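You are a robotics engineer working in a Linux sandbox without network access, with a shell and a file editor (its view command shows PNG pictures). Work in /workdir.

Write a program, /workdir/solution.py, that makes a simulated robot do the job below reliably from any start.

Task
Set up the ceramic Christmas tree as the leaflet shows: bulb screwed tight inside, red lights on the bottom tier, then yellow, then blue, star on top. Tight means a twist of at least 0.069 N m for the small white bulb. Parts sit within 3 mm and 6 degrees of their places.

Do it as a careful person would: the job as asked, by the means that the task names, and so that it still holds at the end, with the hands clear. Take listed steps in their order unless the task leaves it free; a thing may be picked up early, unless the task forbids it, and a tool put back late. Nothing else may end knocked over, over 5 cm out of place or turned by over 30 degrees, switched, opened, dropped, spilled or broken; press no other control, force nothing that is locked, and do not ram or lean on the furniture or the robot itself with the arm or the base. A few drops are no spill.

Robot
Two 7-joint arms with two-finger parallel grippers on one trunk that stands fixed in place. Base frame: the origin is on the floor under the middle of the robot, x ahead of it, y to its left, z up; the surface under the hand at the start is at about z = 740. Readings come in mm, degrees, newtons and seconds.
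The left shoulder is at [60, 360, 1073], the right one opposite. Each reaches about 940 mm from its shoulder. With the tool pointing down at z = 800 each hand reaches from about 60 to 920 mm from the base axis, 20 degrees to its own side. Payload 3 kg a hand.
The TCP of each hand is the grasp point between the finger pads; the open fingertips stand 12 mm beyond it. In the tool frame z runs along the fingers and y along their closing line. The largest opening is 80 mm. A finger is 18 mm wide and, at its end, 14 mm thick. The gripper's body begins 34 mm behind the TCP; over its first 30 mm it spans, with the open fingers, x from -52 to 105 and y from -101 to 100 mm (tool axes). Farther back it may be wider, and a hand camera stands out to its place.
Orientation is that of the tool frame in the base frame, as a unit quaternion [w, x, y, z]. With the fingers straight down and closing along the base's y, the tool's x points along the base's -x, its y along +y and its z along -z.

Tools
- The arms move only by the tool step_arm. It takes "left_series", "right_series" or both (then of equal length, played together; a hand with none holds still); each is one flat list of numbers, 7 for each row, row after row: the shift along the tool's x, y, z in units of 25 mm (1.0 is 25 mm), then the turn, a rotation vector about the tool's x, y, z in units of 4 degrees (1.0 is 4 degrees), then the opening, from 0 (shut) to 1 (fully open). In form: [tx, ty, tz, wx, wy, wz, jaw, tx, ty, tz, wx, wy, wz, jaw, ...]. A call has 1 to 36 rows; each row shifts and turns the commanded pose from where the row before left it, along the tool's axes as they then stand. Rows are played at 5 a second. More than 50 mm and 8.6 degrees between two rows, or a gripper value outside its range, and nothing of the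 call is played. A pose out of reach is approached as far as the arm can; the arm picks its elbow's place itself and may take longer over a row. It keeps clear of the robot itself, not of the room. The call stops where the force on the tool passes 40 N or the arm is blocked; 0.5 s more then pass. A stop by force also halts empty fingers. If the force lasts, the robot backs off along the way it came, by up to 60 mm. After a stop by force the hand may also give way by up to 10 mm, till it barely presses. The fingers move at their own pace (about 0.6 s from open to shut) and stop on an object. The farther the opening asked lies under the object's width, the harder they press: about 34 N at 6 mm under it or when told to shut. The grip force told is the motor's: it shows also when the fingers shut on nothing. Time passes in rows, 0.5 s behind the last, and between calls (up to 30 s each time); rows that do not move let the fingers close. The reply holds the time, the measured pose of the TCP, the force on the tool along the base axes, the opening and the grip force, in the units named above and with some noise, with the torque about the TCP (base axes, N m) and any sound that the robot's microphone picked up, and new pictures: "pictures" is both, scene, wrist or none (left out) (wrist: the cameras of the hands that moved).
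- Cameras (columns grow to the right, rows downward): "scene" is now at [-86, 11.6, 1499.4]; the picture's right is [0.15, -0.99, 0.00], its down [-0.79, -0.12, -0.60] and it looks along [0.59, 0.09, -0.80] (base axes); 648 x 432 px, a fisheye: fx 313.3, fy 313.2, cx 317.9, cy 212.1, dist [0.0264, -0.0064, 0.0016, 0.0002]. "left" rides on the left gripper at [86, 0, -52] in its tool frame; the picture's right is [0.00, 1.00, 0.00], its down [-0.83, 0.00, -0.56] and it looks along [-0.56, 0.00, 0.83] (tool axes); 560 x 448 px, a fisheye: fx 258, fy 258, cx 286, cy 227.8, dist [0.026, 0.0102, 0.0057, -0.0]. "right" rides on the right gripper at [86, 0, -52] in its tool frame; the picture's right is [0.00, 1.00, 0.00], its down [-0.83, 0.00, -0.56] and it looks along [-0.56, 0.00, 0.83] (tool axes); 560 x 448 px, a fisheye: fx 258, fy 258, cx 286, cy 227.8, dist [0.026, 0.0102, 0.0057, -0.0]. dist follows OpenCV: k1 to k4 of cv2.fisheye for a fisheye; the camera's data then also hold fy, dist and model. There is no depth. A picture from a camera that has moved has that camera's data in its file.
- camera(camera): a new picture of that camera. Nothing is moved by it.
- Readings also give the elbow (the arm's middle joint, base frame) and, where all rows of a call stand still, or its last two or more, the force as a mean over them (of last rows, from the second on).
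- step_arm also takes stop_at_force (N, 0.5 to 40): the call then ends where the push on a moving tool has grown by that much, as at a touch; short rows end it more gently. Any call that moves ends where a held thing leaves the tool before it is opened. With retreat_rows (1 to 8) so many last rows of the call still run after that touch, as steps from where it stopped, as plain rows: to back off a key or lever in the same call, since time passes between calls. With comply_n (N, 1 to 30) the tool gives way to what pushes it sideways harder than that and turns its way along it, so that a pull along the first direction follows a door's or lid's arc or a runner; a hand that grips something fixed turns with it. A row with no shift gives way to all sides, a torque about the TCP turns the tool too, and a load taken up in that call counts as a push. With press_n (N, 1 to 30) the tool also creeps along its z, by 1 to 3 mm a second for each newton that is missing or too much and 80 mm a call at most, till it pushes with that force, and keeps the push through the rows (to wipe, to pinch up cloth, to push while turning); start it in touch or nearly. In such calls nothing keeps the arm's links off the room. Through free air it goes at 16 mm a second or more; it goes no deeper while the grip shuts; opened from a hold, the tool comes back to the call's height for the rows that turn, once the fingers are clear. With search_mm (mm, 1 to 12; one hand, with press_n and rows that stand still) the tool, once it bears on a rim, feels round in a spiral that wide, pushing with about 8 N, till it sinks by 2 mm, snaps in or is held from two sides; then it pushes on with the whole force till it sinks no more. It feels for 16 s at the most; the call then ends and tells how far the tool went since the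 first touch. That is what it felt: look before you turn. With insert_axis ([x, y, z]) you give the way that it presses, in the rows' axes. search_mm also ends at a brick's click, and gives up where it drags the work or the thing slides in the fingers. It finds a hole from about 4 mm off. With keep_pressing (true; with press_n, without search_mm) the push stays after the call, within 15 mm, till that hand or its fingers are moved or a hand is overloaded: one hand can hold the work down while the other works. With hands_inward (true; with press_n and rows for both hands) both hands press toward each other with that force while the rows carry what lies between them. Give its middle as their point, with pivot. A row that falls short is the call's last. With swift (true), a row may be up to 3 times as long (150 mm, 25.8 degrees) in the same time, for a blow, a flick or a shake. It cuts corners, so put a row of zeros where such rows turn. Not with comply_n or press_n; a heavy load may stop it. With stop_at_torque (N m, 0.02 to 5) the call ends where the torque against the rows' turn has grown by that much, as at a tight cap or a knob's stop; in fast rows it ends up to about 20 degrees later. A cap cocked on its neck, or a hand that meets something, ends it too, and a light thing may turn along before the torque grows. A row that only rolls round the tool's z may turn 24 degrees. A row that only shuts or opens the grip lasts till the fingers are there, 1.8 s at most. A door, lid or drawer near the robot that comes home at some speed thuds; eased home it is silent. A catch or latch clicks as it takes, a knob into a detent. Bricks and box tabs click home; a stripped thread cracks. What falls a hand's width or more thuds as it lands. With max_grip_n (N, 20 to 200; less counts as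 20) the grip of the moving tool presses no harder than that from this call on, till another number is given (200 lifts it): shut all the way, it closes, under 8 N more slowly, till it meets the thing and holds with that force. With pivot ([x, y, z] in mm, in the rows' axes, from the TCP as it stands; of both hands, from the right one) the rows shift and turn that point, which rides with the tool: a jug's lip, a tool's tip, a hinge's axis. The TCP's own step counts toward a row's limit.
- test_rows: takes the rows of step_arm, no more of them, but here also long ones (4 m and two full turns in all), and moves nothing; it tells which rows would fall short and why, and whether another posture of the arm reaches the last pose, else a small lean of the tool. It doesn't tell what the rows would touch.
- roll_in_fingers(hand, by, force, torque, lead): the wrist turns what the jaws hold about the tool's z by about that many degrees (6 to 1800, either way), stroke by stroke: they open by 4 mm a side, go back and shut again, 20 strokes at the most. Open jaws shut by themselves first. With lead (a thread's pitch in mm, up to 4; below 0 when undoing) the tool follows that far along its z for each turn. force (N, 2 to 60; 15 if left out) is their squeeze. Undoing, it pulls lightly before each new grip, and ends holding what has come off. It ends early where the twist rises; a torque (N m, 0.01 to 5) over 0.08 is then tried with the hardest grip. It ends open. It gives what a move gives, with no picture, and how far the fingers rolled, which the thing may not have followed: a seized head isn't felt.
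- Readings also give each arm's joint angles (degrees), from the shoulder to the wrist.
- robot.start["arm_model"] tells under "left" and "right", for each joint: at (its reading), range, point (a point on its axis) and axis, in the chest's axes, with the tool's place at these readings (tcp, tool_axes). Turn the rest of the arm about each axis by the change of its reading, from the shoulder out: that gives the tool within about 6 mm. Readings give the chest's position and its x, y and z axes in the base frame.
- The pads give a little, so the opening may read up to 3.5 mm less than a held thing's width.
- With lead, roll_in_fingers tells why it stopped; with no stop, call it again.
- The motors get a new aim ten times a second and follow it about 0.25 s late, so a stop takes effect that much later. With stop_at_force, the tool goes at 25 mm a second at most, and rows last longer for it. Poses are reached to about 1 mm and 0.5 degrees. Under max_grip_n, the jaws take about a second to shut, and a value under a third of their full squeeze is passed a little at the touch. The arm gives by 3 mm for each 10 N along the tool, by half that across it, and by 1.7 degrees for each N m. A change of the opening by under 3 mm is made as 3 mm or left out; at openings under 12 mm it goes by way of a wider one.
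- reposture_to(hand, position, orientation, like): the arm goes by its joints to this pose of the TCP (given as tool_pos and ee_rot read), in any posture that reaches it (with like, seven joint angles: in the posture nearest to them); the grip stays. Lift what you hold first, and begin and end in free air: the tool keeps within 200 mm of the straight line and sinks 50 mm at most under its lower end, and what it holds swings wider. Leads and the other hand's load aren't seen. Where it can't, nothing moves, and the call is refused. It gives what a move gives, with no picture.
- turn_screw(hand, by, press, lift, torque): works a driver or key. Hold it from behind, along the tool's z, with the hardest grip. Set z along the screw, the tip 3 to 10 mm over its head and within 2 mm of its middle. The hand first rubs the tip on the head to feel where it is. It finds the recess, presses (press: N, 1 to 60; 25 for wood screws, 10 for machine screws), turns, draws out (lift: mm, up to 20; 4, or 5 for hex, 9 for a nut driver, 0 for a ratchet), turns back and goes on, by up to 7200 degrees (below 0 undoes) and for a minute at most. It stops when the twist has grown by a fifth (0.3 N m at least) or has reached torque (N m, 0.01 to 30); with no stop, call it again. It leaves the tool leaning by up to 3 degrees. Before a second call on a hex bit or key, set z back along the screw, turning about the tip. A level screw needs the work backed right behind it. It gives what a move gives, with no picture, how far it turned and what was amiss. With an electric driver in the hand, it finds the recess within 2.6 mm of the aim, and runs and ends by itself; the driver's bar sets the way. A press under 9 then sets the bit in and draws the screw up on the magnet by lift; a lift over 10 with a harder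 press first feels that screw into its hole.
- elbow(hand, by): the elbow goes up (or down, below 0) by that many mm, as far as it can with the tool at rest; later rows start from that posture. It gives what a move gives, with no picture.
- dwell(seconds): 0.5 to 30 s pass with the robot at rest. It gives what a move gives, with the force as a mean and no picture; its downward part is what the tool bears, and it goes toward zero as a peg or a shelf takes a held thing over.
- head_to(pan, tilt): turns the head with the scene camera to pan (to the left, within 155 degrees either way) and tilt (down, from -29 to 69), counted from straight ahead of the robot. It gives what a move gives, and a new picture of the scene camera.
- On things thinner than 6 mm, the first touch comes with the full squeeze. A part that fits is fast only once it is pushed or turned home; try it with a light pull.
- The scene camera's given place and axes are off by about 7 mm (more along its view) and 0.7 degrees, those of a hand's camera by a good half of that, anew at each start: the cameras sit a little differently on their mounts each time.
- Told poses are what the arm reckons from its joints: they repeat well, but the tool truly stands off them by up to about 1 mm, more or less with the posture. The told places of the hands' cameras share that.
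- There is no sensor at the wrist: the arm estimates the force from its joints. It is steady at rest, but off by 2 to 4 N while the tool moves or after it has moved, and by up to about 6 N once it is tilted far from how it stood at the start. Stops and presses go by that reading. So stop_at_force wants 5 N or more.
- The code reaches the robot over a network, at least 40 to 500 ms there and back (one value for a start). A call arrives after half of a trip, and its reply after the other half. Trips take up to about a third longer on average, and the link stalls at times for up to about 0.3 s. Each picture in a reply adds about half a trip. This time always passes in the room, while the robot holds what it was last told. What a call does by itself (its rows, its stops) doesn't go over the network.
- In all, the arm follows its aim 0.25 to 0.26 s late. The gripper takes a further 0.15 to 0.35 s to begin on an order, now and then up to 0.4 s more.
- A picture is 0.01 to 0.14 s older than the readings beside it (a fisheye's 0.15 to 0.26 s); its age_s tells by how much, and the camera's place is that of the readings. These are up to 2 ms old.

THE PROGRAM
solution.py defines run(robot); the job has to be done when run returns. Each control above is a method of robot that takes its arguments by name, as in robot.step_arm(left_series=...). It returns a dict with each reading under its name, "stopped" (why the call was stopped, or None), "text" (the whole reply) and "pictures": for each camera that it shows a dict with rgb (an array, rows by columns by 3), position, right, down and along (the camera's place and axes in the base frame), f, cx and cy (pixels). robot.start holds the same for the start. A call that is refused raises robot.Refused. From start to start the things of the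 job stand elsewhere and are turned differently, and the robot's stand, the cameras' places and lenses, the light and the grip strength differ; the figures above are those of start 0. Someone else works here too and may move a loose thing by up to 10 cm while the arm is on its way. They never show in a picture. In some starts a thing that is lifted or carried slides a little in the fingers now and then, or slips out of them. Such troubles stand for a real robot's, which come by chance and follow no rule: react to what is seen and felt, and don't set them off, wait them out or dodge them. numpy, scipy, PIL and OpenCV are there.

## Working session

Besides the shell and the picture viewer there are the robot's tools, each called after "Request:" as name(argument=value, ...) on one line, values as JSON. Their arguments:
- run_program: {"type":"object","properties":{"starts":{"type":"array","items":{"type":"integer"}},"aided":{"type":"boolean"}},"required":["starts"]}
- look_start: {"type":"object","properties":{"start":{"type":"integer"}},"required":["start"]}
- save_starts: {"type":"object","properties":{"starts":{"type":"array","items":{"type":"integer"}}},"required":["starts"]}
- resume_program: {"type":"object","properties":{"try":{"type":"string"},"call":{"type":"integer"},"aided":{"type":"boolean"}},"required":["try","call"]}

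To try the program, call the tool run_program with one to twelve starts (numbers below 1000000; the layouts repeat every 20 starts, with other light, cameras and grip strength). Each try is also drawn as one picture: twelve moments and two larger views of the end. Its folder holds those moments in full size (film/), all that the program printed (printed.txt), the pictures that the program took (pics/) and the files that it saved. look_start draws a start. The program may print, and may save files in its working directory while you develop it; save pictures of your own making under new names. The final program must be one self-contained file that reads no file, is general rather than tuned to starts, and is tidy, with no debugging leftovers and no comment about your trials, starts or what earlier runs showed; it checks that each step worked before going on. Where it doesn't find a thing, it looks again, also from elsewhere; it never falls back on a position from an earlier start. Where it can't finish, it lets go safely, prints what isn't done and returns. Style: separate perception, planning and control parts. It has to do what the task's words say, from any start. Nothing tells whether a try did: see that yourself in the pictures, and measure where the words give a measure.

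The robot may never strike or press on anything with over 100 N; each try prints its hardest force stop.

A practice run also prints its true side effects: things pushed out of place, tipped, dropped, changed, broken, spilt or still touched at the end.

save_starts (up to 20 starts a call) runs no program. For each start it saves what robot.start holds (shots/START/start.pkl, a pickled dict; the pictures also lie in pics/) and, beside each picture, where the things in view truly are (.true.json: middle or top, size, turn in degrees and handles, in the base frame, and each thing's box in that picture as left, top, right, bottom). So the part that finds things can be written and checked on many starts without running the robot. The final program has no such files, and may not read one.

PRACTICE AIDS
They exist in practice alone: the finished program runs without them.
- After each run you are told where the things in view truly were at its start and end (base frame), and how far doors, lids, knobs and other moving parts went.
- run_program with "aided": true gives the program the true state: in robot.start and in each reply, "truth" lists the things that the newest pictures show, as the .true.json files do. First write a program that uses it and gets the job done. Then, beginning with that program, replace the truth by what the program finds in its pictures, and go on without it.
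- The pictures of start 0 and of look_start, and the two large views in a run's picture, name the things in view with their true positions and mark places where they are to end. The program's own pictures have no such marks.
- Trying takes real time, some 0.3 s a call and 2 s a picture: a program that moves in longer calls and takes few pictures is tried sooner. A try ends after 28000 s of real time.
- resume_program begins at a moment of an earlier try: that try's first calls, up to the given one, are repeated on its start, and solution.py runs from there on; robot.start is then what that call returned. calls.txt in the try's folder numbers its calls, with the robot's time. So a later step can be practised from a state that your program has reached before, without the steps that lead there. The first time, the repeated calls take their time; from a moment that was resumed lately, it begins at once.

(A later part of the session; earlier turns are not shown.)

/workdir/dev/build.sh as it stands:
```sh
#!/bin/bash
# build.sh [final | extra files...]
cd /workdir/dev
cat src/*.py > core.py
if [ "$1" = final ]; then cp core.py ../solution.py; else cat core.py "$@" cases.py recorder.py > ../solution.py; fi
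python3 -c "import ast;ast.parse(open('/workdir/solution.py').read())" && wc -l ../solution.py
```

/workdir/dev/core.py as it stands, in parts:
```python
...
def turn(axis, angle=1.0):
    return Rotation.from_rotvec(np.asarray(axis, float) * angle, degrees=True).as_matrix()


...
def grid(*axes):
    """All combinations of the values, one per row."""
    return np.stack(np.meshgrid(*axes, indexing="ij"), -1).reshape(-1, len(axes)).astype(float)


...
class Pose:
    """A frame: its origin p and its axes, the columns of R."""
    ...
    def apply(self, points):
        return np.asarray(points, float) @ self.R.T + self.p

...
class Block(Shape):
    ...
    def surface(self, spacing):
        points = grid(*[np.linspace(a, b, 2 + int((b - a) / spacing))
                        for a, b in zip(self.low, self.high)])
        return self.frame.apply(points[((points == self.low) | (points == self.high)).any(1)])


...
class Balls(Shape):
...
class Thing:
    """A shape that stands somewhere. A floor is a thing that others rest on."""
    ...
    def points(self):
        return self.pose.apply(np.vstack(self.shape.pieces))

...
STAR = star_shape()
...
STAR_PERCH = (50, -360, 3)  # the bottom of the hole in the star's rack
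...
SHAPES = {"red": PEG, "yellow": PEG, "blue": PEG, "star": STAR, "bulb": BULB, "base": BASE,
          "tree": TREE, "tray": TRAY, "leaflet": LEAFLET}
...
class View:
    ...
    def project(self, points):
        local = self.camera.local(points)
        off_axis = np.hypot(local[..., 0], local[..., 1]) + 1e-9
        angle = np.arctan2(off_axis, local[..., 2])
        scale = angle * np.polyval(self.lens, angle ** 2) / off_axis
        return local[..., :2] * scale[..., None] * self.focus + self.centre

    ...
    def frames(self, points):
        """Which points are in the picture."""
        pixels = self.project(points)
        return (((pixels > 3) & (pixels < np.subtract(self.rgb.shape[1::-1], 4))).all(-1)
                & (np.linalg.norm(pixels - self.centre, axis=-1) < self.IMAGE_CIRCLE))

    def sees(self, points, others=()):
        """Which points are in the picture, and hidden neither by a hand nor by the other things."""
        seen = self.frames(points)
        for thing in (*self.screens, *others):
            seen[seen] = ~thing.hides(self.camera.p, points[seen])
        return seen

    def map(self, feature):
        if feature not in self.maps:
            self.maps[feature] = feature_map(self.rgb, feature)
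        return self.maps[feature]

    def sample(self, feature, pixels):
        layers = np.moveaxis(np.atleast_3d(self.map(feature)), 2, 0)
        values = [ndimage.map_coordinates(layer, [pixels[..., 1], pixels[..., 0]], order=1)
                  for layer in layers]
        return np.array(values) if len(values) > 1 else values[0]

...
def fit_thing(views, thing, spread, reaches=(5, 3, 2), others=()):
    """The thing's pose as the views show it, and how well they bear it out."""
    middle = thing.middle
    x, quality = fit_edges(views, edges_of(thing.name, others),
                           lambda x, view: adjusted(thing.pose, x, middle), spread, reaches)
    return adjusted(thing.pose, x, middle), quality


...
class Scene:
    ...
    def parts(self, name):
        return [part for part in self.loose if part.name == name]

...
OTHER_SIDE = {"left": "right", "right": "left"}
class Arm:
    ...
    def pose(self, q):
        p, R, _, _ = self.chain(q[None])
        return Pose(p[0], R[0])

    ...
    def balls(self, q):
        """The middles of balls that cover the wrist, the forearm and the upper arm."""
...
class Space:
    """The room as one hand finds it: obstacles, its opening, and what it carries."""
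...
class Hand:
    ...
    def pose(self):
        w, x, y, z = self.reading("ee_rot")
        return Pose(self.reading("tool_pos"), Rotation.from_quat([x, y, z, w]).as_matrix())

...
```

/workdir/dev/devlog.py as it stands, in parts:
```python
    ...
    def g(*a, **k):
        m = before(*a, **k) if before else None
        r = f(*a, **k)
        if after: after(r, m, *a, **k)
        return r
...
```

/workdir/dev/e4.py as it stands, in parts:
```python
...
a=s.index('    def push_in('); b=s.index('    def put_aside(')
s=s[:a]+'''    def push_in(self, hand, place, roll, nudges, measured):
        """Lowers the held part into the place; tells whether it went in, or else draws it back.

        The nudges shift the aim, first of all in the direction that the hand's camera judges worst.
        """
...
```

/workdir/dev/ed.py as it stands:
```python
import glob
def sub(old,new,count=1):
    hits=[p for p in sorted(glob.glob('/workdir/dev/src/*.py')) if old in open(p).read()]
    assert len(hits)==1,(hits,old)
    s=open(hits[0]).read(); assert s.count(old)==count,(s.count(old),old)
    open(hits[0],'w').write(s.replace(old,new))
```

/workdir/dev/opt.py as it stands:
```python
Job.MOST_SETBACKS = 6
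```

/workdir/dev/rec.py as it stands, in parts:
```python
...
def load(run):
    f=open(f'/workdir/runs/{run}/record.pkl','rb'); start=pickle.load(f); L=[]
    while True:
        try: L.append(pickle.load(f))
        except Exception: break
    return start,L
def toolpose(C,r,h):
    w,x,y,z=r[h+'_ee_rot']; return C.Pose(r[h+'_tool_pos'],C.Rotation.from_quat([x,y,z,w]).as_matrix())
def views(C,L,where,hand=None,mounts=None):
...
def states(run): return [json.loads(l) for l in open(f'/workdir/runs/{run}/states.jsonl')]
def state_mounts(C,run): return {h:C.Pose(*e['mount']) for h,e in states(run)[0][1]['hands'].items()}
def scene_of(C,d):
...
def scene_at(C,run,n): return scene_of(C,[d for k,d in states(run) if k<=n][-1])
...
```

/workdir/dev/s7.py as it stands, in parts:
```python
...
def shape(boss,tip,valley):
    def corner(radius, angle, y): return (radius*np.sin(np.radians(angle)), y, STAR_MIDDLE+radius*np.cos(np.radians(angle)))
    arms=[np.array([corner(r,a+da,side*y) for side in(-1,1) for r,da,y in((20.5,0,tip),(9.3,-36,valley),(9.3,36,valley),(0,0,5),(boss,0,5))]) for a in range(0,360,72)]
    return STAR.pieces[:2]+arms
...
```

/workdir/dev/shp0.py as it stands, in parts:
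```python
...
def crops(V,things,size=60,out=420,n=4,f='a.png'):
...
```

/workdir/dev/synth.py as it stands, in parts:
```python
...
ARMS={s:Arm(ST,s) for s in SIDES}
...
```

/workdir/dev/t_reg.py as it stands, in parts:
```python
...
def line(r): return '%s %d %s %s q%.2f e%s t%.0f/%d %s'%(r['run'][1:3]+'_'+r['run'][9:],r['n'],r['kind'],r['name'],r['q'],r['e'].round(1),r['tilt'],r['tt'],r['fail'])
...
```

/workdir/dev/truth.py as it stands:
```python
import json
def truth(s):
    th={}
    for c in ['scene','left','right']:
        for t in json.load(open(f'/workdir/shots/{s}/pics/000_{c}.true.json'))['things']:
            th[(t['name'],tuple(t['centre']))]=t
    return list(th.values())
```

```bash
cd /workdir/runs; for s in 0 14 27; do echo == $s; grep -E -B3 "arm d" 035_start$s/log.txt | cut -c1-130 | head -16; done; for s in 0 6 11 14 17 24 27 33; do echo == $s; grep -E "LYING|LAID star" 035_start$s/log.txt | cut -c1-250; done
```

```text
== 0
 146   326    refine blue d(-0.3,-0.0,1.4) t0.0 q0.86
 147   328    grasp w10.7 off(1.1,0.0,-0.7) a0.2
 149   330  ASIDE
 150   340 !! the left arm doesn't reach there q0.86
 153   349 SURVEY
 176   388    tray (589.8,29.1,748.3) tree (492.9,221.9,749.8) base (551.3,-6.6,748.2) loose 13 filled 0
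 176   388  ASIDE
 178   425 !! the left arm doesn't reach there q0.86
 180   431 SURVEY
 203   470    tray (589.8,29.1,748.3) tree (492.8,221.8,749.2) base (551.3,-7.0,747.7) loose 13 filled 0
 203   470  ASIDE
 206   507 !! the left arm doesn't reach there q0.82
== 14
 216   433    refine red d(0.1,0.0,0.1) t0.2 q0.92
 217   434    grasp w10.9 off(0.6,0.0,-0.8) a0.4
 219   437  ASIDE
 220   448 !! the left arm doesn't reach there q0.92
--
 250   525    feel short (-0.1,0.3,0.9) dF(0.7,0.0,0.1)
 254   530    refind red d(0.5,-0.0,0.1) t0.0 q1.07
 254   530 TAKE bulb left g3 (528,396,760) t90 s-6.3
 256   533 !! the left arm didn't arrive q1.07
== 27
 177   367    refine red d(0.0,0.1,0.4) t0.0 q0.99
 178   368    grasp w10.8 off(0.3,0.0,0.0) a0.2
 180   371  ASIDE
 184   387 !! the left arm doesn't reach there q0.99
--
 303   711    refine bulb d(0.1,-0.1,-0.8) t89.1 q0.94
 304   713    grasp w22.9 off(-1.0,0.0,-0.3) a21.5
 306   716  ASIDE
 308   724 !! the left arm doesn't reach there q0.94
--
 346   820    tray (568.3,97.1,750.2) tree (566.1,359.5,749.8) base (516.2,121.3,749.9) loose 13 filled 0
 346   820  INSERT
 346   820  ASIDE
 349   858 !! the left arm doesn't reach there q0.76
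--
 374   903    tray (568.3,97.1,750.2) tree (565.9,359.2,750.4) base (516.1,121.3,749.9) loose 13 filled 0
== 0
  60   142 LAID star (620,-257,777)
== 6
  63   148 LAID star (482,-139,779)
== 11
  59   144 LAID star (576,-421,779)
== 14
  64   137 LAID star (477,-415,779)
== 17
  69   149 LAID star (521,-440,769)
== 24
  59   131 LAID star (532,-243,779)
== 27
  68   145 LAID star (458,-155,779)
== 33
  60   142 LAID star (457,-112,778)
```

```bash
cd /workdir/dev; cat calls.py; cat t_late2.py; cat rec.py; cat synth.py
```

```text
from shp0 import *
run=sys.argv[1]; a,b=int(sys.argv[2]),int(sys.argv[3]); key=sys.argv[4] if len(sys.argv)>4 else None
st,L=load(run); ST=states(run); n0=ST[0][0] if ST[0][0]>60 else 0
for c in range(a,b+1):
    tool,k,r,stack=L[c-1-n0]
    if isinstance(r,str): print(c,tool,'REFUSED',r,k); continue
    h=k.get('hand') or ('left' if 'left_series' in k else 'right')
    ex={x:r[x] for x in r if 'sound' in x or 'heard' in x}
    s=f"{c} {r['time']:.1f} {tool[:6]} {h[0]} {'/'.join(stack[2:5])} p{np.round(r[h+'_tool_pos'])} F{np.round(r[h+'_contact_force'],1)} w{r[h+'_grip_width']} q{np.round(r[h+'_joint angles'])} {ex or ''} {(r['stopped'] or '')[:40]}"
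    if key and r['pictures']: s+=' '+str([(np.round(t['centre'],1).tolist(),t['tilt'],t['yaw']) for t in r.get('truth',[]) if key in t['name']])
    print(s)
from shp0 import *
import glob,re,time
def later_surveys(run):
    st,L=load(run); ST=states(run); ms=state_mounts(C,run)
    lines=open(f'/workdir/runs/{run}/log.txt').read().split('\n')
    V=views(C,L,'survey',None,ms); groups=[]
    for v in V:
        if groups and v.call-groups[-1][-1].call<12 and len(groups[-1])<8: groups[-1].append(v)
        else: groups.append([v])
    for g in groups[1:]:
        before=[d for k,d in ST if k<g[0].call]
        if before and len(g)>=6: yield g,scene_of(C,before[-1])
if __name__=='__main__':
    runs=sorted(p.split('/')[-1] for p in glob.glob('/workdir/runs/03[1234]_*'))
    runs=runs[int(sys.argv[1])::2] if sys.argv[1] in '01' else sys.argv[1:]
    for run in runs:
        s=run
        for V,S in later_surveys(run):
            t0=time.time()
            try: tree,filled=C.find_tree(V,S.height,[S.leaflet],S.filled)
            except C.Setback as e: s+=' | %d FAIL'%V[0].call; continue
            d,r=S.tree.pose.step_to(tree.pose)
            s+=' | %d d%.1f z%.1f r%.1f t%.1f %s%s'%(V[0].call,np.hypot(*d[:2]),d[2],r[2],tree.pose.tilt,'+%s'%sorted(filled-S.filled) if filled-S.filled else '',' -%s'%sorted(S.filled-filled) if S.filled-filled else '')
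        print(s,flush=True)
import pickle,cv2,numpy as np,sys
sys.path.insert(0,'/workdir/dev')
np.set_printoptions(suppress=True,linewidth=200)
def unpack(r):
    if isinstance(r,str): return r
    r=dict(r); r['pictures']={k:dict(p,rgb=cv2.imdecode(p['rgb'],1)) for k,p in r['pictures'].items()}; return r
def load(run):
    f=open(f'/workdir/runs/{run}/record.pkl','rb'); start=pickle.load(f); L=[]
    while True:
        try: L.append(pickle.load(f))
        except Exception: break
    return start,L
def toolpose(C,r,h):
    w,x,y,z=r[h+'_ee_rot']; return C.Pose(r[h+'_tool_pos'],C.Rotation.from_quat([x,y,z,w]).as_matrix())
def views(C,L,where,hand=None,mounts=None):
    out=[]
    for i,(tool,k,r,stack) in enumerate(L):
        if isinstance(r,str) or where not in stack or not r['pictures']: continue
        r=unpack(r)
        for h,p in r['pictures'].items():
            if h=='scene' or (hand and h!=hand): continue
            v=C.View(p,toolpose(C,r,h),mounts[h] if mounts else C.CAMERA_MOUNT,r[h+'_grip_width']); v.side=h; v.call=i+1; v.reply=r; out.append(v)
    return out
import glob,json
from truth import truth
RUNS=sorted(p.split('/')[-1] for p in glob.glob('/workdir/runs/01[45]_start*'))
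def short(n):
    for k in('red','yellow','blue','star','bulb','base','tree'):
        if k in n: return k
    return n
def mounts_of(C,run):
    m,ds=pickle.load(open('/workdir/dev/fing2.pkl','rb'))
    return {h:C.CAMERA_MOUNT.stepped(ds[run,h][:3],ds[run,h][3:6]) for h in('left','right')}
def stnum(run): return int(run.split('start')[1])
def states(run): return [json.loads(l) for l in open(f'/workdir/runs/{run}/states.jsonl')]
def state_mounts(C,run): return {h:C.Pose(*e['mount']) for h,e in states(run)[0][1]['hands'].items()}
def scene_of(C,d):
    s=C.Scene.__new__(C.Scene)
    for n in ("tray","leaflet","tree","base"): setattr(s,n,C.Thing(n,C.SHAPES[n],C.Pose(*d[n])))
    s.tray.floor=True
    s.table=C.Thing("table",C.TABLE,s.tray.pose.stepped(-C.TRAY_HEIGHT*C.Z),floor=True)
    s.racks=[C.Thing("rack",r,s.tray.pose) for r in C.RACKS]
    s.loose=[C.Thing(n,C.SHAPES[n],C.Pose(*p)) for n,p in d["loose"]]
    s.mishaps=[]; s.filled,s.bulb_in,s.held=set(d["filled"]),d["bulb_in"],d["held"]
    return s
def at(C,run,calls,L=None,n0=0):
    L=L or load(run)[1]; ms=state_mounts(C,run); out=[]
    for c in calls:
        r=unpack(L[c-1-n0][2])
        for h,p in r['pictures'].items():
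            v=C.View(p,toolpose(C,r,h),ms[h],r[h+'_grip_width']); v.side=h; v.call=c; v.reply=r; out.append(v)
    return out
def scene_at(C,run,n): return scene_of(C,[d for k,d in states(run) if k<=n][-1])
def tr(v,key): return [t for t in v.reply['truth'] if key in t['name']]
from rec import *; import core as C,time,os
from core import *
ST=pickle.load(open('/workdir/shots/0/start.pkl','rb'))
ARMS={s:Arm(ST,s) for s in SIDES}
HEAD={(1,'red'):-9,(2,'red'):178,(3,'red'):-15,(10,'yellow'):172,(11,'blue'):-13,(12,'yellow'):-153,(13,'red'):0,(14,'blue'):179,(17,'red'):26,(17,'blue'):18,
      (0,'bulb'):-133,(1,'bulb'):-3,(2,'bulb'):-46,(3,'bulb'):-166,(6,'bulb'):-35,(10,'bulb'):56,(11,'bulb'):-142,(12,'bulb'):100,(13,'bulb'):135,(14,'bulb'):44,(16,'bulb'):85,(17,'bulb'):-98,(4,'bulb'):31,(5,'bulb'):-82,(5,'yellow'):36,(7,'bulb'):93,(8,'bulb'):107,(8,'yellow'):178,(9,'bulb'):-155,(9,'red'):2,(15,'bulb'):107,(15,'yellow'):3,(19,'bulb'):61,(18,'bulb'):170,(18,'red'):163}
JIT=1
def scene(s,rng=None):
    rng=rng or np.random.default_rng(s)
    T=truth(s); g=lambda n:[t for t in T if short(t['name'])==n]; star=g('star')[0]
    S=Scene.__new__(Scene)
    tt=Pose((*star['centre'][:2],752),turn(Z,star['yaw']+90))@Pose((-50,360,-3))
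    S.tray=Thing('tray',TRAY,tt,True); S.table=Thing('table',TABLE,tt.stepped(-9*Z),True); S.racks=[Thing('rack',r,tt) for r in RACKS]
    S.leaflet=Thing('leaflet',LEAFLET,tt.stepped((172,150 if s==18 else 0,-9))); S.bulb_in=False; S.filled=set()
    b=g('base')[0]; S.base=Thing('base',BASE,Pose((*b['centre'][:2],749))); t=g('tree')[0]; S.tree=Thing('tree',TREE,Pose((*t['centre'][:2],749),turn(Z,t['yaw'])))
    S.loose=[]; S.held=[]; S.mishaps=[]
    if os.path.exists('scene_%d.pkl'%s): S.leaflet.pose=pickle.load(open('scene_%d.pkl'%s,'rb'))['leaf']
    for t in T:
        n=short(t['name'])
        if n in('base','tree'): continue
        c=np.array(t['centre']); L={'bulb':47,'star':56}.get(n,34)
        if t['tilt']<20: R=turn(Z,t['yaw']); c[2]=t['foot_top_z'][0]+L/2
        else:
            R=turn(Z,HEAD.get((s,n),t['yaw']-90 if n=='bulb' else t['yaw']+rng.choice([-90,90])))@turn(Y,t['tilt']); fl=S.floor_under(c); r=10.5 if n=='bulb' else 5.8
            if t['tilt']<95: c[2]=(749 if c[2]-r>744.5 else 740)+r
        if JIT: c[:2]+=rng.normal(0,1.5,2); R=turn(Z,rng.normal(0,3))@R
        S.loose.append(Thing(n,SHAPES[n],Pose(c-L/2*R[:,2],R)))
    return S
```

```bash
cd /workdir/dev; export OMP_NUM_THREADS=1 OPENBLAS_NUM_THREADS=1; python3 calls.py 035_start14 254 257 | cut -c1-220;  python3 calls.py 035_start14 218 220 | cut -c1-220; python3 calls.py 035_start0 176 178 | cut -c1-220; python3 - <<'E'
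from rec import *
st,L=load('035_start14')
for c in (220,256): print(c,L[c-1][2]['text'][:700],'\n', len(L[c-1][1].get('left_series',[]))/7)
E
grep -c "ASIDE" ../runs/034_*/log.txt | tr '\n' ' '
```

```text
254 13.2 step_a l call/play/move p[ 339.  200. 1036.] F[ 0.8 -4.2 -0.2] w19.5 q[  3.   0.  15. 128.  17. 109.  15.]  
255 14.5 step_a l call/play/set_opening p[ 339.  200. 1036.] F[ 0.8 -4.2 -0.2] w49.7 q[  3.   0.  15. 128.  17. 109.  15.]  
256 15.4 step_a l call/play/move p[ 339.  200. 1036.] F[ 0.8 -4.1 -0.2] w49.7 q[  3.   0.  15. 128.  17. 109.  15.]  
257 16.7 step_a l call/play/set_opening p[ 339.  200. 1036.] F[ 0.7 -4.2 -0.2] w79.6 q[  3.   0.  15. 128.  17. 109.  15.]  
218 1844.5 step_a r call/play/move p[ 670. -120. 1054.] F[ 2.9  0.  -0.8] w79.8 q[15. 36.  6. 66.  4. 98. 20.]  
219 1846.4 repost r call/reposture/swing p[ 579. -106. 1075.] F[ 2.1 -0.4 -0.5] w79.8 q[17. 16.  8. 94.  6. 87. 22.]  
220 1848.1 repost r call/reposture/swing p[ 468. -120. 1061.] F[ 0.6 -1.3 -0.1] w79.8 q[ 18.  -4.   9. 122.   8.  76.  24.]  
176 2115.8 repost r call/reposture/swing p[ 330. -520. 1150.] F[-2.   2.7  0.4] w79.9 q[-17. -46. -10. 147.  -7.  79. -23.]  
177 1.3 step_a l call/play/move p[ 525.  169. 1120.] F[ 1.1  0.3 -0.2] w79.9 q[ 16. -10.   6. 122.   1.  67.  22.]  
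178 2.2 step_a r call/play/move p[ 493. -223. 1120.] F[-0.7  1.8 -2. ] w79.9 q[  8. -18.   8. 131.   3.  67.  15.]  
220 time: 448.2
left_tool_pos: [324.2, -308.0, 840.5]
left_ee_rot: [-0.074, 0.904, 0.209, 0.365]
left_contact_force: [1.9, -0.7, 0.9]
left_ft_torque: [-0.03, 0.03, 0.21]
left_grip_width: 10.9
left_finger_force: 19.5
left_joint angles: [67.9, 55.7, 15.6, 71.7, -57.3, 77.3, -50.0]
left_elbow: [154.9, 67.8, 1185.2]
left hand out of reach, approached as far as the arm can: row 9 (row 9: the arm would meet the other arm; short by 26.0 mm and 2.0 degrees)
right_tool_pos: [330.8, -520.4, 1149.9]
right_ee_rot: [-0.003, 0.002, 1.0, 0.0]
right_contact_force: [2.3, 0.3, -0.1]
right_ft_torque: [0.09, 0.18, 0.05]
right_grip_width: 20.8
right_finger_force: 0.1
right_joint angles: [-18.3, -45.6, -9.4, 146.6, - 
 10.0
256 time: 533.3
left_tool_pos: [262.8, -224.5, 977.9]
left_ee_rot: [0.095, 0.896, -0.236, 0.363]
left_contact_force: [0.1, 0.9, 1.9]
left_ft_torque: [-0.19, -0.19, 0.09]
left_grip_width: 29.9
left_finger_force: 0.2
left_joint angles: [42.8, 13.8, 32.4, 124.3, -80.5, 36.0, -71.2]
left_elbow: [135.0, 229.9, 1363.2]
left hand out of reach, approached as far as the arm can: row 4 (row 4: the arm would meet the other arm; short by 4.0 mm and 0.0 degrees)
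right_tool_pos: [330.4, -519.8, 1150.0]
right_ee_rot: [0.0, -0.002, 1.0, 0.001]
right_contact_force: [0.2, 0.5, -0.3]
right_ft_torque: [-0.09, -0.04, 0.08]
right_grip_width: 80.1
right_finger_force: 0.1
right_joint angles: [-17.1, -46.1, -10.4, 146.8 
 5.0
../runs/034_start100/log.txt:2 ../runs/034_start103/log.txt:2 ../runs/034_start105/log.txt:1 ../runs/034_start106/log.txt:0 ../runs/034_start109/log.txt:0 ../runs/034_start110/log.txt:1 ../runs/034_start112/log.txt:2 ../runs/034_start113/log.txt:1 ../runs/034_start114/log.txt:1 ../runs/034_start115/log.txt:1 ../runs/034_start116/log.txt:2 ../runs/034_start121/log.txt:6 
```

```bash
cd /workdir/dev; export OMP_NUM_THREADS=1 OPENBLAS_NUM_THREADS=1; sed -i 's/n0=ST\[0\]\[0\] if ST\[0\]\[0\]>60 else 0/n0=ST[0][0] if L[0][2]["time"]>20 else 0/' calls.py; cat > reach.py <<'E'
from synth import *
for run in sorted(p.split('/')[-1] for p in glob.glob('/workdir/runs/%s_*'%sys.argv[1])):
    st,L=load(run)
    for i,(tool,k,r,stack) in enumerate(L):
        if isinstance(r,str): continue
        for l in r['text'].split('\n'):
            if 'out of reach' in l:
                h=l.split()[0]; q=np.array(r[h+'_joint angles']); a=ARMS[h]; o=ARMS[OTHER_SIDE[h]]
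                b=a.balls(q[None])[0]; tp=toolpose(C,r,h); hand=tp.apply(Space.BODY)
                col=lambda s:min(min(np.linalg.norm(b[:8]-(s-d*Z),axis=1)-a.RADII[:8]).round() for d in (0,100,200)), 
                f=lambda s:(int(min(min(np.linalg.norm(b[:7]-(s-d*Z),axis=1)-a.RADII[:7]) for d in (0,100,200))),int(min(np.linalg.norm(hand-(s-d*Z),axis=1).min() for d in (0,100,200))))
                print(run[-8:],i+1,h[0],stack[3],l[l.find('(')+1:][:75],'other',f(o.points[1]),'own',f(a.points[1]))
E
python3 reach.py 03[45] | cut -c1-170
```

```text
start112 609 r play row 5: the arm is stretched; short by 4.0 mm and 0.0 degrees) other (442, 522) own (443, 763)
start112 611 r play row 1: the arm is stretched; short by 4.0 mm and 1.0 degrees) other (443, 523) own (443, 763)
start112 612 r play row 4: the arm is stretched; short by 4.0 mm and 0.0 degrees) other (443, 523) own (442, 763)
start112 613 r play row 2: the arm is stretched; short by 4.0 mm and 0.0 degrees) other (443, 523) own (442, 762)
start112 614 r play row 5: the arm is stretched; short by 6.0 mm and 0.0 degrees) other (445, 524) own (442, 760)
5_start0 150 l play row 6: the arm would meet the other arm; short by 23.0 mm and 0.0 degrees) other (63, 126) own (400, 595)
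5_start0 178 l play row 15: the arm would meet the other arm; short by 38.0 mm and 5.0 degrees) other (118, 177) own (333, 529)
5_start0 206 l play row 8: the arm would meet the other arm; short by 17.0 mm and 2.0 degrees) other (129, 180) own (399, 593)
_start11 128 l play row 7: the arm would meet the other arm; short by 34.0 mm and 3.0 degrees) other (62, 128) own (420, 644)
_start14 220 l play row 9: the arm would meet the other arm; short by 26.0 mm and 2.0 degrees) other (69, 129) own (405, 616)
_start14 256 l play row 4: the arm would meet the other arm; short by 4.0 mm and 0.0 degrees) other (165, 122) own (278, 460)
_start17 89 l play row 9: the arm would meet the other arm; short by 18.0 mm and 1.0 degrees) other (71, 134) own (397, 595)
_start24 248 l play row 9: the arm would meet the other arm; short by 6.0 mm and 0.0 degrees) other (79, 152) own (368, 550)
_start27 184 l play row 12: the arm would meet the other arm; short by 10.0 mm and 5.0 degrees) other (100, 151) own (356, 516)
_start27 308 l play row 15: the arm would meet the other arm; short by 12.0 mm and 2.0 degrees) other (118, 155) own (330, 524)
_start27 349 l play row 9: the arm would meet the other arm; short by 43.0 mm and 4.0 degrees) other (126, 167) own (406, 604)
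_start27 376 l play row 16: the arm would meet the other arm; short by 14.0 mm and 2.0 degrees) other (134, 113) own (307, 493)
_start33 270 l play row 9: the arm would meet the other arm; short by 17.0 mm and 7.0 degrees) other (107, 147) own (372, 514)
5_start6 277 r play row 15: the arm would meet the other arm; short by 17.0 mm and 4.0 degrees) other (88, 96) own (376, 620)
5_start6 306 r play row 18: the arm would meet the other arm; short by 8.0 mm and 1.0 degrees) other (93, 120) own (378, 616)
```

```bash
cd /workdir/dev; export OMP_NUM_THREADS=1 OPENBLAS_NUM_THREADS=1; python3 - <<'E'
from ed import sub
sub('''    """An arm with its hand, as obstacles for the other one."""
    return [Thing("arm", Balls(arm.balls(q[None])[0], arm.RADII), Pose()),
''','''    """An arm with its mount and its hand, as obstacles for the other one."""
    mount = Balls(arm.points[1] - np.outer((0, 100, 200), Z), np.full(3, 125))
    return [Thing("arm", mount, Pose()), Thing("arm", Balls(arm.balls(q[None])[0], arm.RADII), Pose()),
''')
E
./build.sh devlog.py opt.py; cat shp0.py | head -20; cat > ls0.py <<'E'
from t_late2 import *
STARS={0:(614,-265,754),6:(488,-143,754),11:(580,-412,754),14:(444,-404,748),17:(404,-347,745),24:(529,-248,754),27:(430,-157,745),33:(399,-210,745)}
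def surveys(s):
    run='035_start%d'%s; st,L=load(run); ms=state_mounts(C,run); V=views(C,L,'survey',None,ms); groups=[]
    for v in V:
        if groups and v.call-groups[-1][-1].call<12 and len(groups[-1])<8: groups[-1].append(v)
        else: groups.append([v])
    ST=states(run); return [(g,scene_of(C,([d for k,d in ST if k<g[0].call] or [ST[0][1]])[-1])) for g in groups]
if __name__=='__main__':
  rows=[]
  for s in STARS:
    G=surveys(s); g,S=G[1]; p=[t for t in G[1][1].loose if t.name=='star']; c=np.array(STARS[s],float)
    for k,d in states('035_start%d'%s)[:2]: print(s,k,[(np.round(C.Thing(n,C.SHAPES[n],C.Pose(*p)).middle),int(C.Pose(*p).tilt)) for n,p in d['loose'] if n=='star'])
    if s in(17,27,33,14): g,S=G[-3]
    vs=sorted([v for v in g if v.frames(c[None])[0]],key=lambda v:np.linalg.norm(v.camera.p-c))[:4]; row=[]
    for v in vs:
        u=v.project(c); im=cv2.getRectSubPix(v.rgb,(44,44),tuple(map(float,u))); m=cv2.getRectSubPix(np.float32(v.map('gold')),(44,44),tuple(map(float,u)))
        row+=[cv2.resize(im[...,::-1],(132,132),interpolation=cv2.INTER_CUBIC),cv2.resize(np.uint8(np.dstack([m]*3)*255),(132,132),interpolation=0)]
    while len(row)<8: row.append(row[0]*0)
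    rows.append(np.hstack(row))
  cv2.imwrite('a.png',np.vstack(rows))
E
python3 ls0.py
```

```text
2391 ../solution.py
from t_surv import *
BA=pickle.load(open('ba2.pkl','rb'))
def old(run,st,tag=None):
    out=[]
    for p in pickle.load(open(f'/workdir/runs/{run}/shots.pkl','rb')):
        if p['cam']=='scene' or (tag is not None and p['tag']!=tag): continue
        h=p['cam']; d=BA[st,h][0]; v=View(p,toolpose(C,p['state'],h),CAMERA_MOUNT.stepped(d[:3],d[3:]),p['state'][h+'_grip_width']); v.tag=p['tag']; v.side=h; out.append(v)
    return out
def crops(V,things,size=60,out=420,n=4,f='a.png'):
    I=[]
    for v,t in zip(V,things if isinstance(things,list) else [things]*len(V)):
        c=v.project(t.middle); half=size*258/np.linalg.norm(v.camera.p-t.middle); k=out/2/half
        A=np.array([[k,0,out/2-k*c[0]],[0,k,out/2-k*c[1]]]); im=cv2.warpAffine(v.rgb,A,(out,out),flags=cv2.INTER_CUBIC)
        P=v.project(t.pose.apply(HOLES)) if t.name=='holes' else np.vstack([v.project(p) for _,p,_ in edges_of(t.name)(v,t.pose)])
        for u in P@A[:,:2].T+A[:,2]: cv2.circle(im,tuple(np.int32(np.round(u))),1,(255,0,255) if t.name!='red' else (0,255,255),-1)
        I.append(im[::-1,::-1])
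    while len(I)%n: I.append(I[0]*0)
    cv2.imwrite(f,np.vstack([np.hstack(I[k:k+n]) for k in range(0,len(I),n)])[...,::-1])
if __name__=='__main__':
    V=old('013_start0',0); print([(v.tag,v.side[0]) for v in V])
0 176 [(array([714.,   0., 766.]), 0)]
0 203 [(array([717.,   1., 766.]), 0)]
6 302 [(array([ 495., -144.,  740.]), 102)]
6 363 []
11 154 [(array([ 719., -228.,  767.]), 0)]
11 162 [(array([ 719., -228.,  767.]), 0)]
14 246 [(array([ 445., -408.,  746.]), 91)]
14 254 [(array([ 445., -408.,  746.]), 91)]
17 114 [(array([ 520., -447.,  745.]), 81)]
17 122 [(array([ 520., -447.,  745.]), 81)]
24 273 [(array([ 732., -394.,  769.]), 89)]
24 281 [(array([ 732., -394.,  769.]), 89)]
27 211 [(array([ 579., -247.,  769.]), 93)]
27 220 [(array([ 579., -247.,  769.]), 93)]
33 298 [(array([ 684., -352.,  778.]), 0)]
33 306 [(array([ 684., -352.,  778.]), 0)]
```

View /workdir/dev/a.png

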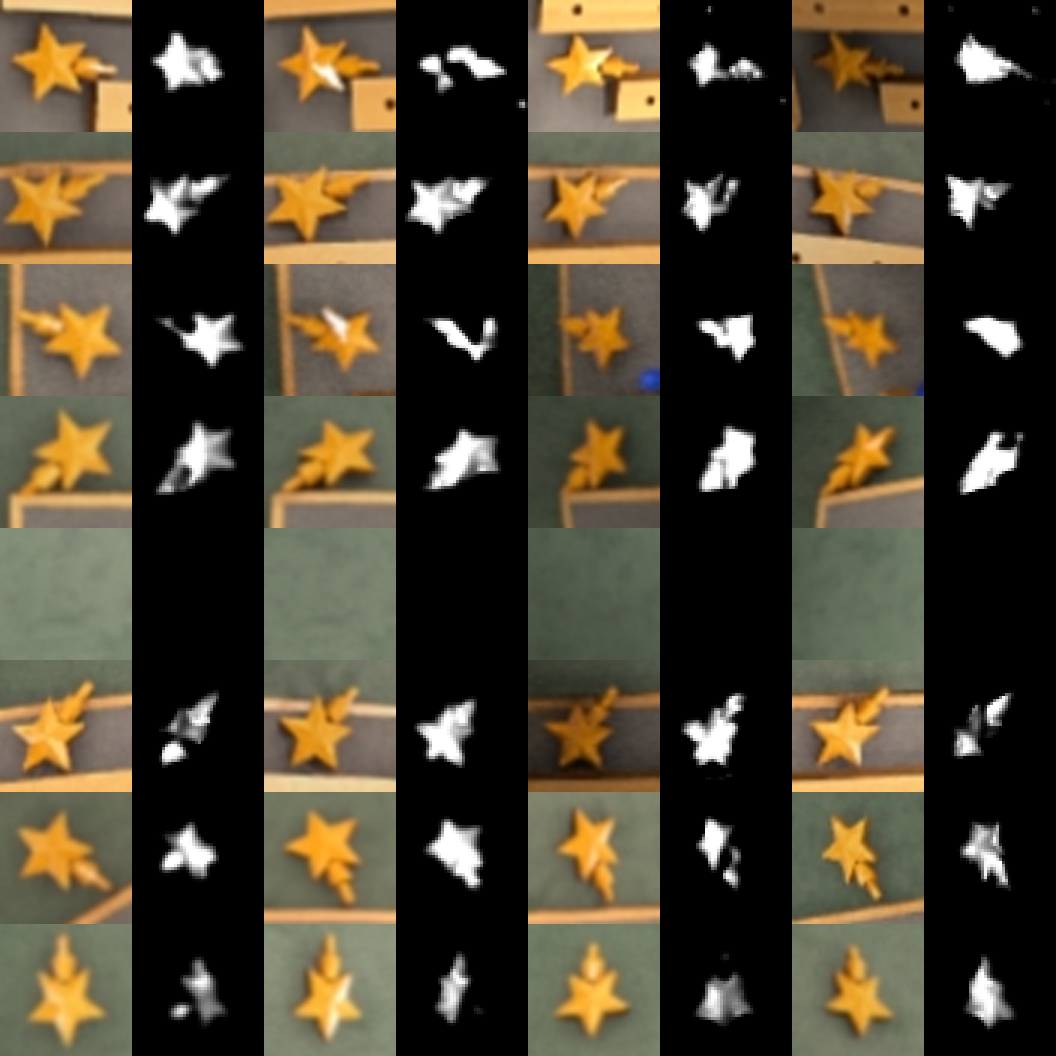

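```bash
cd /workdir/dev; export OMP_NUM_THREADS=1 OPENBLAS_NUM_THREADS=1; cat > ls1.py <<'E'
from ls0 import *
from core import *
import matplotlib
E
python3 -c "import matplotlib" 2>&1 | tail -1; cat > ls1.py <<'E'
from ls0 import *
from core import *
STARS[17]=(520,-447,745)
def wc(v,P):
    c=v.sample('colour',v.project(P)); return np.stack([c[0]-c[1],c[2]-c[1],c[1]],1)
ims=[]; POSE={}
for s in STARS:
    G=surveys(s); g,S=G[1]; c=np.array(STARS[s],float)
    if s==33: g,S=G[-2]
    if s==14: g,S=G[-1]
    g=[v for v in g if v.sees(c[None],[S.tree])[0]]
    best=(0,)
    pts=np.vstack([0.8*p+0.2*p.mean(0) for p in STAR.pieces])[::3]
    for h,dx,dy in grid(np.arange(0,360,6),np.arange(-6,7,2),np.arange(-6,7,2)):
        R=turn(Z,h)@turn(Y,90)@turn(Z,90); P=Pose(c+(dx,dy,0)-28*R[:,2],R)
        sc=sum(np.clip(-wc(v,P.apply(pts))[:,1],0,1).mean() for v in g)
        if sc>best[0]: best=(sc,P)
    P=best[1]; POSE[s]=(P.p,P.R)
    im=np.full((260,260,3),255,np.uint8)
    def plot(X,col):
        for w,k,_ in X: cv2.circle(im,(int(40+w*200),int(20-k*110)),0,col,-1)
    S0=G[0][1]; st=Thing('star',STAR,Pose(S.tray.pose.apply(STAR_PERCH),S.tray.pose.R@turn(Z,90)))
    for v in g:
        for r in S.racks: p=r.pose.apply(r.shape.surface(6)); p=p[p[:,2]>p[:,2].max()-1]; plot(wc(v,p[v.sees(p,[S.tree])]),(150,150,150))
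        plot(wc(v,P.apply(pts)),(0,0,255))
    for v in G[0][0]:
        p=st.pose.apply(pts[pts[:,2]>18]*(0.8,0.5,1)); plot(wc(v,p[v.sees(p,[S.tree])]),(255,0,255))
        for t in S0.loose:
            if t.name=='yellow' and t.pose.tilt<5: p=t.pose.apply(np.outer(np.arange(14,29,1),Z)); plot(wc(v,p[v.sees(p,[S.tree])]),(0,170,0))
    for w in (0,0.5): cv2.line(im,(int(40+w*200),0),(int(40+w*200),260),(0,0,0))
    for k in (0,-0.5,-1,-1.5): cv2.line(im,(0,int(20-k*110)),(260,int(20-k*110)),(200,200,200))
    cv2.putText(im,str(s),(200,250),0,0.5,(0,0,0)); ims.append(im)
cv2.imwrite('a.png',np.vstack([np.hstack(ims[:4]),np.hstack(ims[4:])])); pickle.dump(POSE,open('lying.pkl','wb'))
E
python3 ls1.py
```

```text
ModuleNotFoundError: No module named 'matplotlib'
```

View /workdir/dev/a.png

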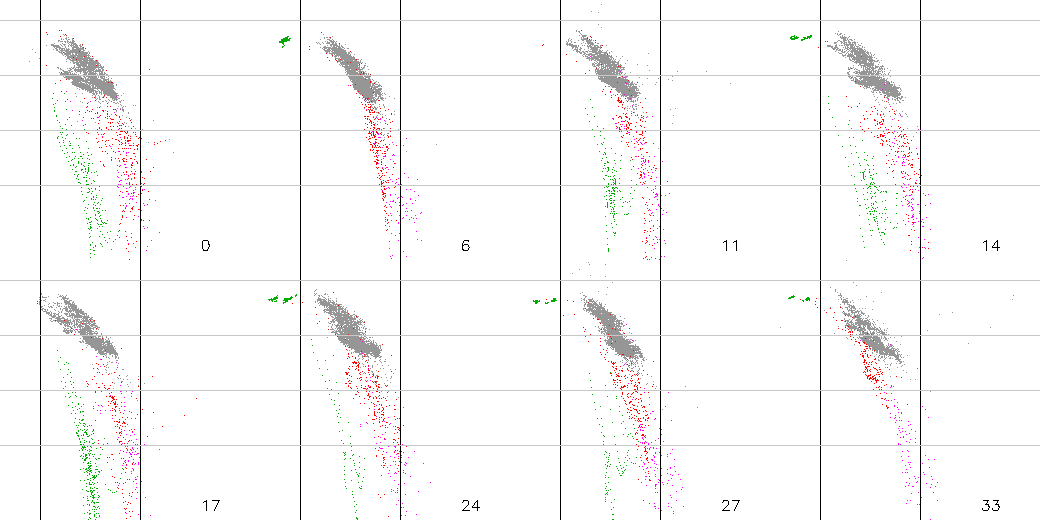

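```bash
cd /workdir/runs; grep -A12 "TAKE star" 035_start17/log.txt | tail -42 | cut -c1-120; grep -A10 "TAKE star" 035_start33/log.txt | tail -12 | cut -c1-120
```

```text
  45    81 TAKE star right g1 (652,-373,778) t0 s-0.2
  49   116    confirm star d(0.6,0.7,-0.2) t0.6 q0.74
  50   118    refind star d(-0.6,0.5,2.0) t0.2 q0.84
  52   123    feel short (0.2,0.1,0.2) dF(1.0,-1.3,-0.6)
  53   124    refine star d(0.1,-1.7,1.0) t0.4 q0.83
  54   126    grasp w8.6 off(1.4,-0.0,-1.1) a0.1
  69   149 LAID star (521,-440,769)
  69   149 TAKE red left g237 (618,-181,766) t0 s-0.8
  80   171    confirm red d(0.4,0.9,-0.0) t0.5 q1.00
  81   172    refind red d(-0.7,-0.2,-0.3) t0.0 q1.07
  83   176    feel short (0.3,0.4,-0.9) dF(-1.6,-0.4,-0.2)
  84   177    refine red d(-0.0,-0.1,0.6) t0.2 q0.90
  85   178    grasp w10.9 off(0.8,-0.0,-1.2) a0.4
--
 946  1900 TAKE star right g64 (518,-445,751) t90 s-2.2
 952  1918    confirm star d(0.9,1.2,0.3) t90.2 q0.62
 953  1920    refind star d(2.4,-5.3,0.4) t91.5 q0.89
 955  1925    feel short (0.7,-0.1,0.1) dF(0.0,0.0,-0.7)
 956  1926    refine star d(0.2,-0.2,-0.9) t92.8 q0.70
 957  1929    grasp w35.2 off(1.3,0.0,3.1) a1.2
 958  1930    stopped: stopped in row 3 (right hand): the held thing left the tool; the commanded pose is now the measur
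 958  1930 !! the star part slipped out of the fingers q0.70
 960  1934    feel short (-0.5,-0.1,0.1) dF(0.5,0.4,-0.4)
 963  1939 SURVEY
 987  1979    tray (593.2,-14.0,748.4) tree (501.8,-13.2,783.5) base (501.7,-13.3,749.5) loose 1 filled 12
 987  1979 TAKE star right g138 (530,-448,748) t85 s-1.3
 991  1994    confirm star d(2.0,1.2,-0.1) t84.9 q0.71
 992  1996    refind star d(-0.4,0.3,1.0) t84.6 q0.66
 994  2001    feel short (1.4,-0.2,-0.4) dF(-0.7,0.7,0.0)
 995  2002    refine star d(-0.4,-0.9,-0.8) t84.9 q0.65
 996  2004    grasp w55.0 off(0.7,0.0,0.5) a1.5
 998  2006  ASIDE
1005  2020    feel short (0.3,0.2,6.2) dF(-1.0,-1.3,-1.0)
1009  2026    refind star d(-6.2,-3.9,0.1) t91.6 q0.87
1009  2026 TAKE star right g5 (404,-348,744) t92 s-2.5
1019  2044    confirm star d(-0.3,1.3,-0.5) t90.6 q0.82
1020  2045    refind star d(-0.2,0.9,-0.0) t91.4 q0.80
1022  2051    feel short (0.9,0.2,0.1) dF(-0.2,-1.3,2.0)
1023  2052    refine star d(0.7,-0.6,-0.3) t91.1 q0.81
1024  2053 !! the fingers didn't get hold of the star part q0.81
1026  2058    feel short (-0.1,-0.7,-0.0) dF(0.9,0.6,0.8)
1275  2802    refind star d(1.1,0.7,1.7) t90.2 q0.94
1275  2802 TAKE star left g4 (398,-210,747) t90 s-0.9
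1280  2813    confirm star d(-0.2,-0.6,-0.2) t89.6 q0.92
1281  2815    refind star d(-0.7,-0.0,-2.0) t88.7 q0.88
1283  2820    feel short (-0.6,-0.1,0.1) dF(0.2,3.0,1.9)
1284  2821    refine star d(0.3,0.2,-0.3) t88.1 q0.80
1285  2822 !! the fingers didn't get hold of the star part q0.80
1287  2827    feel short (-0.5,-0.2,-0.4) dF(-1.0,-3.3,-5.0)
1290  2833 SURVEY
1351  2955    tray (591.0,28.4,749.3) tree (629.4,-28.1,784.0) base (629.4,-28.3,750.0) loose 0 filled 12
1351  2955 !! no star part is in sight q0.26
1351  2955 SURVEY
```

```bash
cd /workdir/dev; export OMP_NUM_THREADS=1 OPENBLAS_NUM_THREADS=1; python3 calls.py 035_start33 1284 1286 | cut -c1-120;  python3 calls.py 035_start17 1023 1025 | cut -c1-120; cat > ls2.py <<'E'
from ls0 import *
from core import *
VV=[];TT=[]
for run,calls,c in (('035_start33',[1280,1281,1284],(399,-210,745)),('035_start17',[1019,1020,1023],(404,-347,745))):
    V=at(C,run,calls); S=scene_at(C,run,calls[0]); t=S.parts('star')[0]
    t.pose,q=fit_thing(V[:2],t,(4,4,1,2,2,6),(6,4,2,2)); print(t.middle,t.pose.R.round(2),q)
    VV+=V; TT+=[t]*3
crops(VV,TT,size=38,out=400,n=3)
E
python3 ls2.py
```

```text
1284 2814.7 step_a l call/play/move p[ 393. -208.  795.] F[0.2 0.2 1.5] w34.0 q[  37.   44.   24.  103.  -25.   36. -105
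1285 2817.6 step_a l call/play/move p[ 391. -210.  784.] F[-0.9 -0.4  2.5] w34.0 q[  40.   46.   22.  100.  -27.   39. -
1286 2819.8 step_a l call/play/feel p[ 391. -211.  754.] F[-0.7  2.6  4.4] w33.8 q[  41.   49.   20.   98.  -28.   37. -
1023 2051.8 step_a r call/play/move p[ 401. -343.  754.] F[-0.7 -1.   1.7] w33.9 q[ -69.   36.   51.  153.  -60.   26. -
1024 2053.3 step_a r call/play/set_opening p[ 401. -343.  754.] F[-2.1  1.2  5.9] w31.7 q[ -68.   36.   51.  153.  -61. 
1025 2054.9 step_a r call/play/set_opening p[ 401. -343.  754.] F[-1.  -0.9  1. ] w37.8 q[ -68.   36.   51.  153.  -61. 
[ 398.53786513 -210.65222408  747.4546914 ] [[-0.01 -0.01  1.  ]
 [ 1.    0.02  0.01]
 [-0.02  1.    0.01]] 0.8583333333333333
[ 403.05080218 -346.11989586  743.4741452 ] [[ 0.66  0.01  0.75]
 [ 0.75 -0.03 -0.66]
 [ 0.02  1.   -0.03]] 0.865
```

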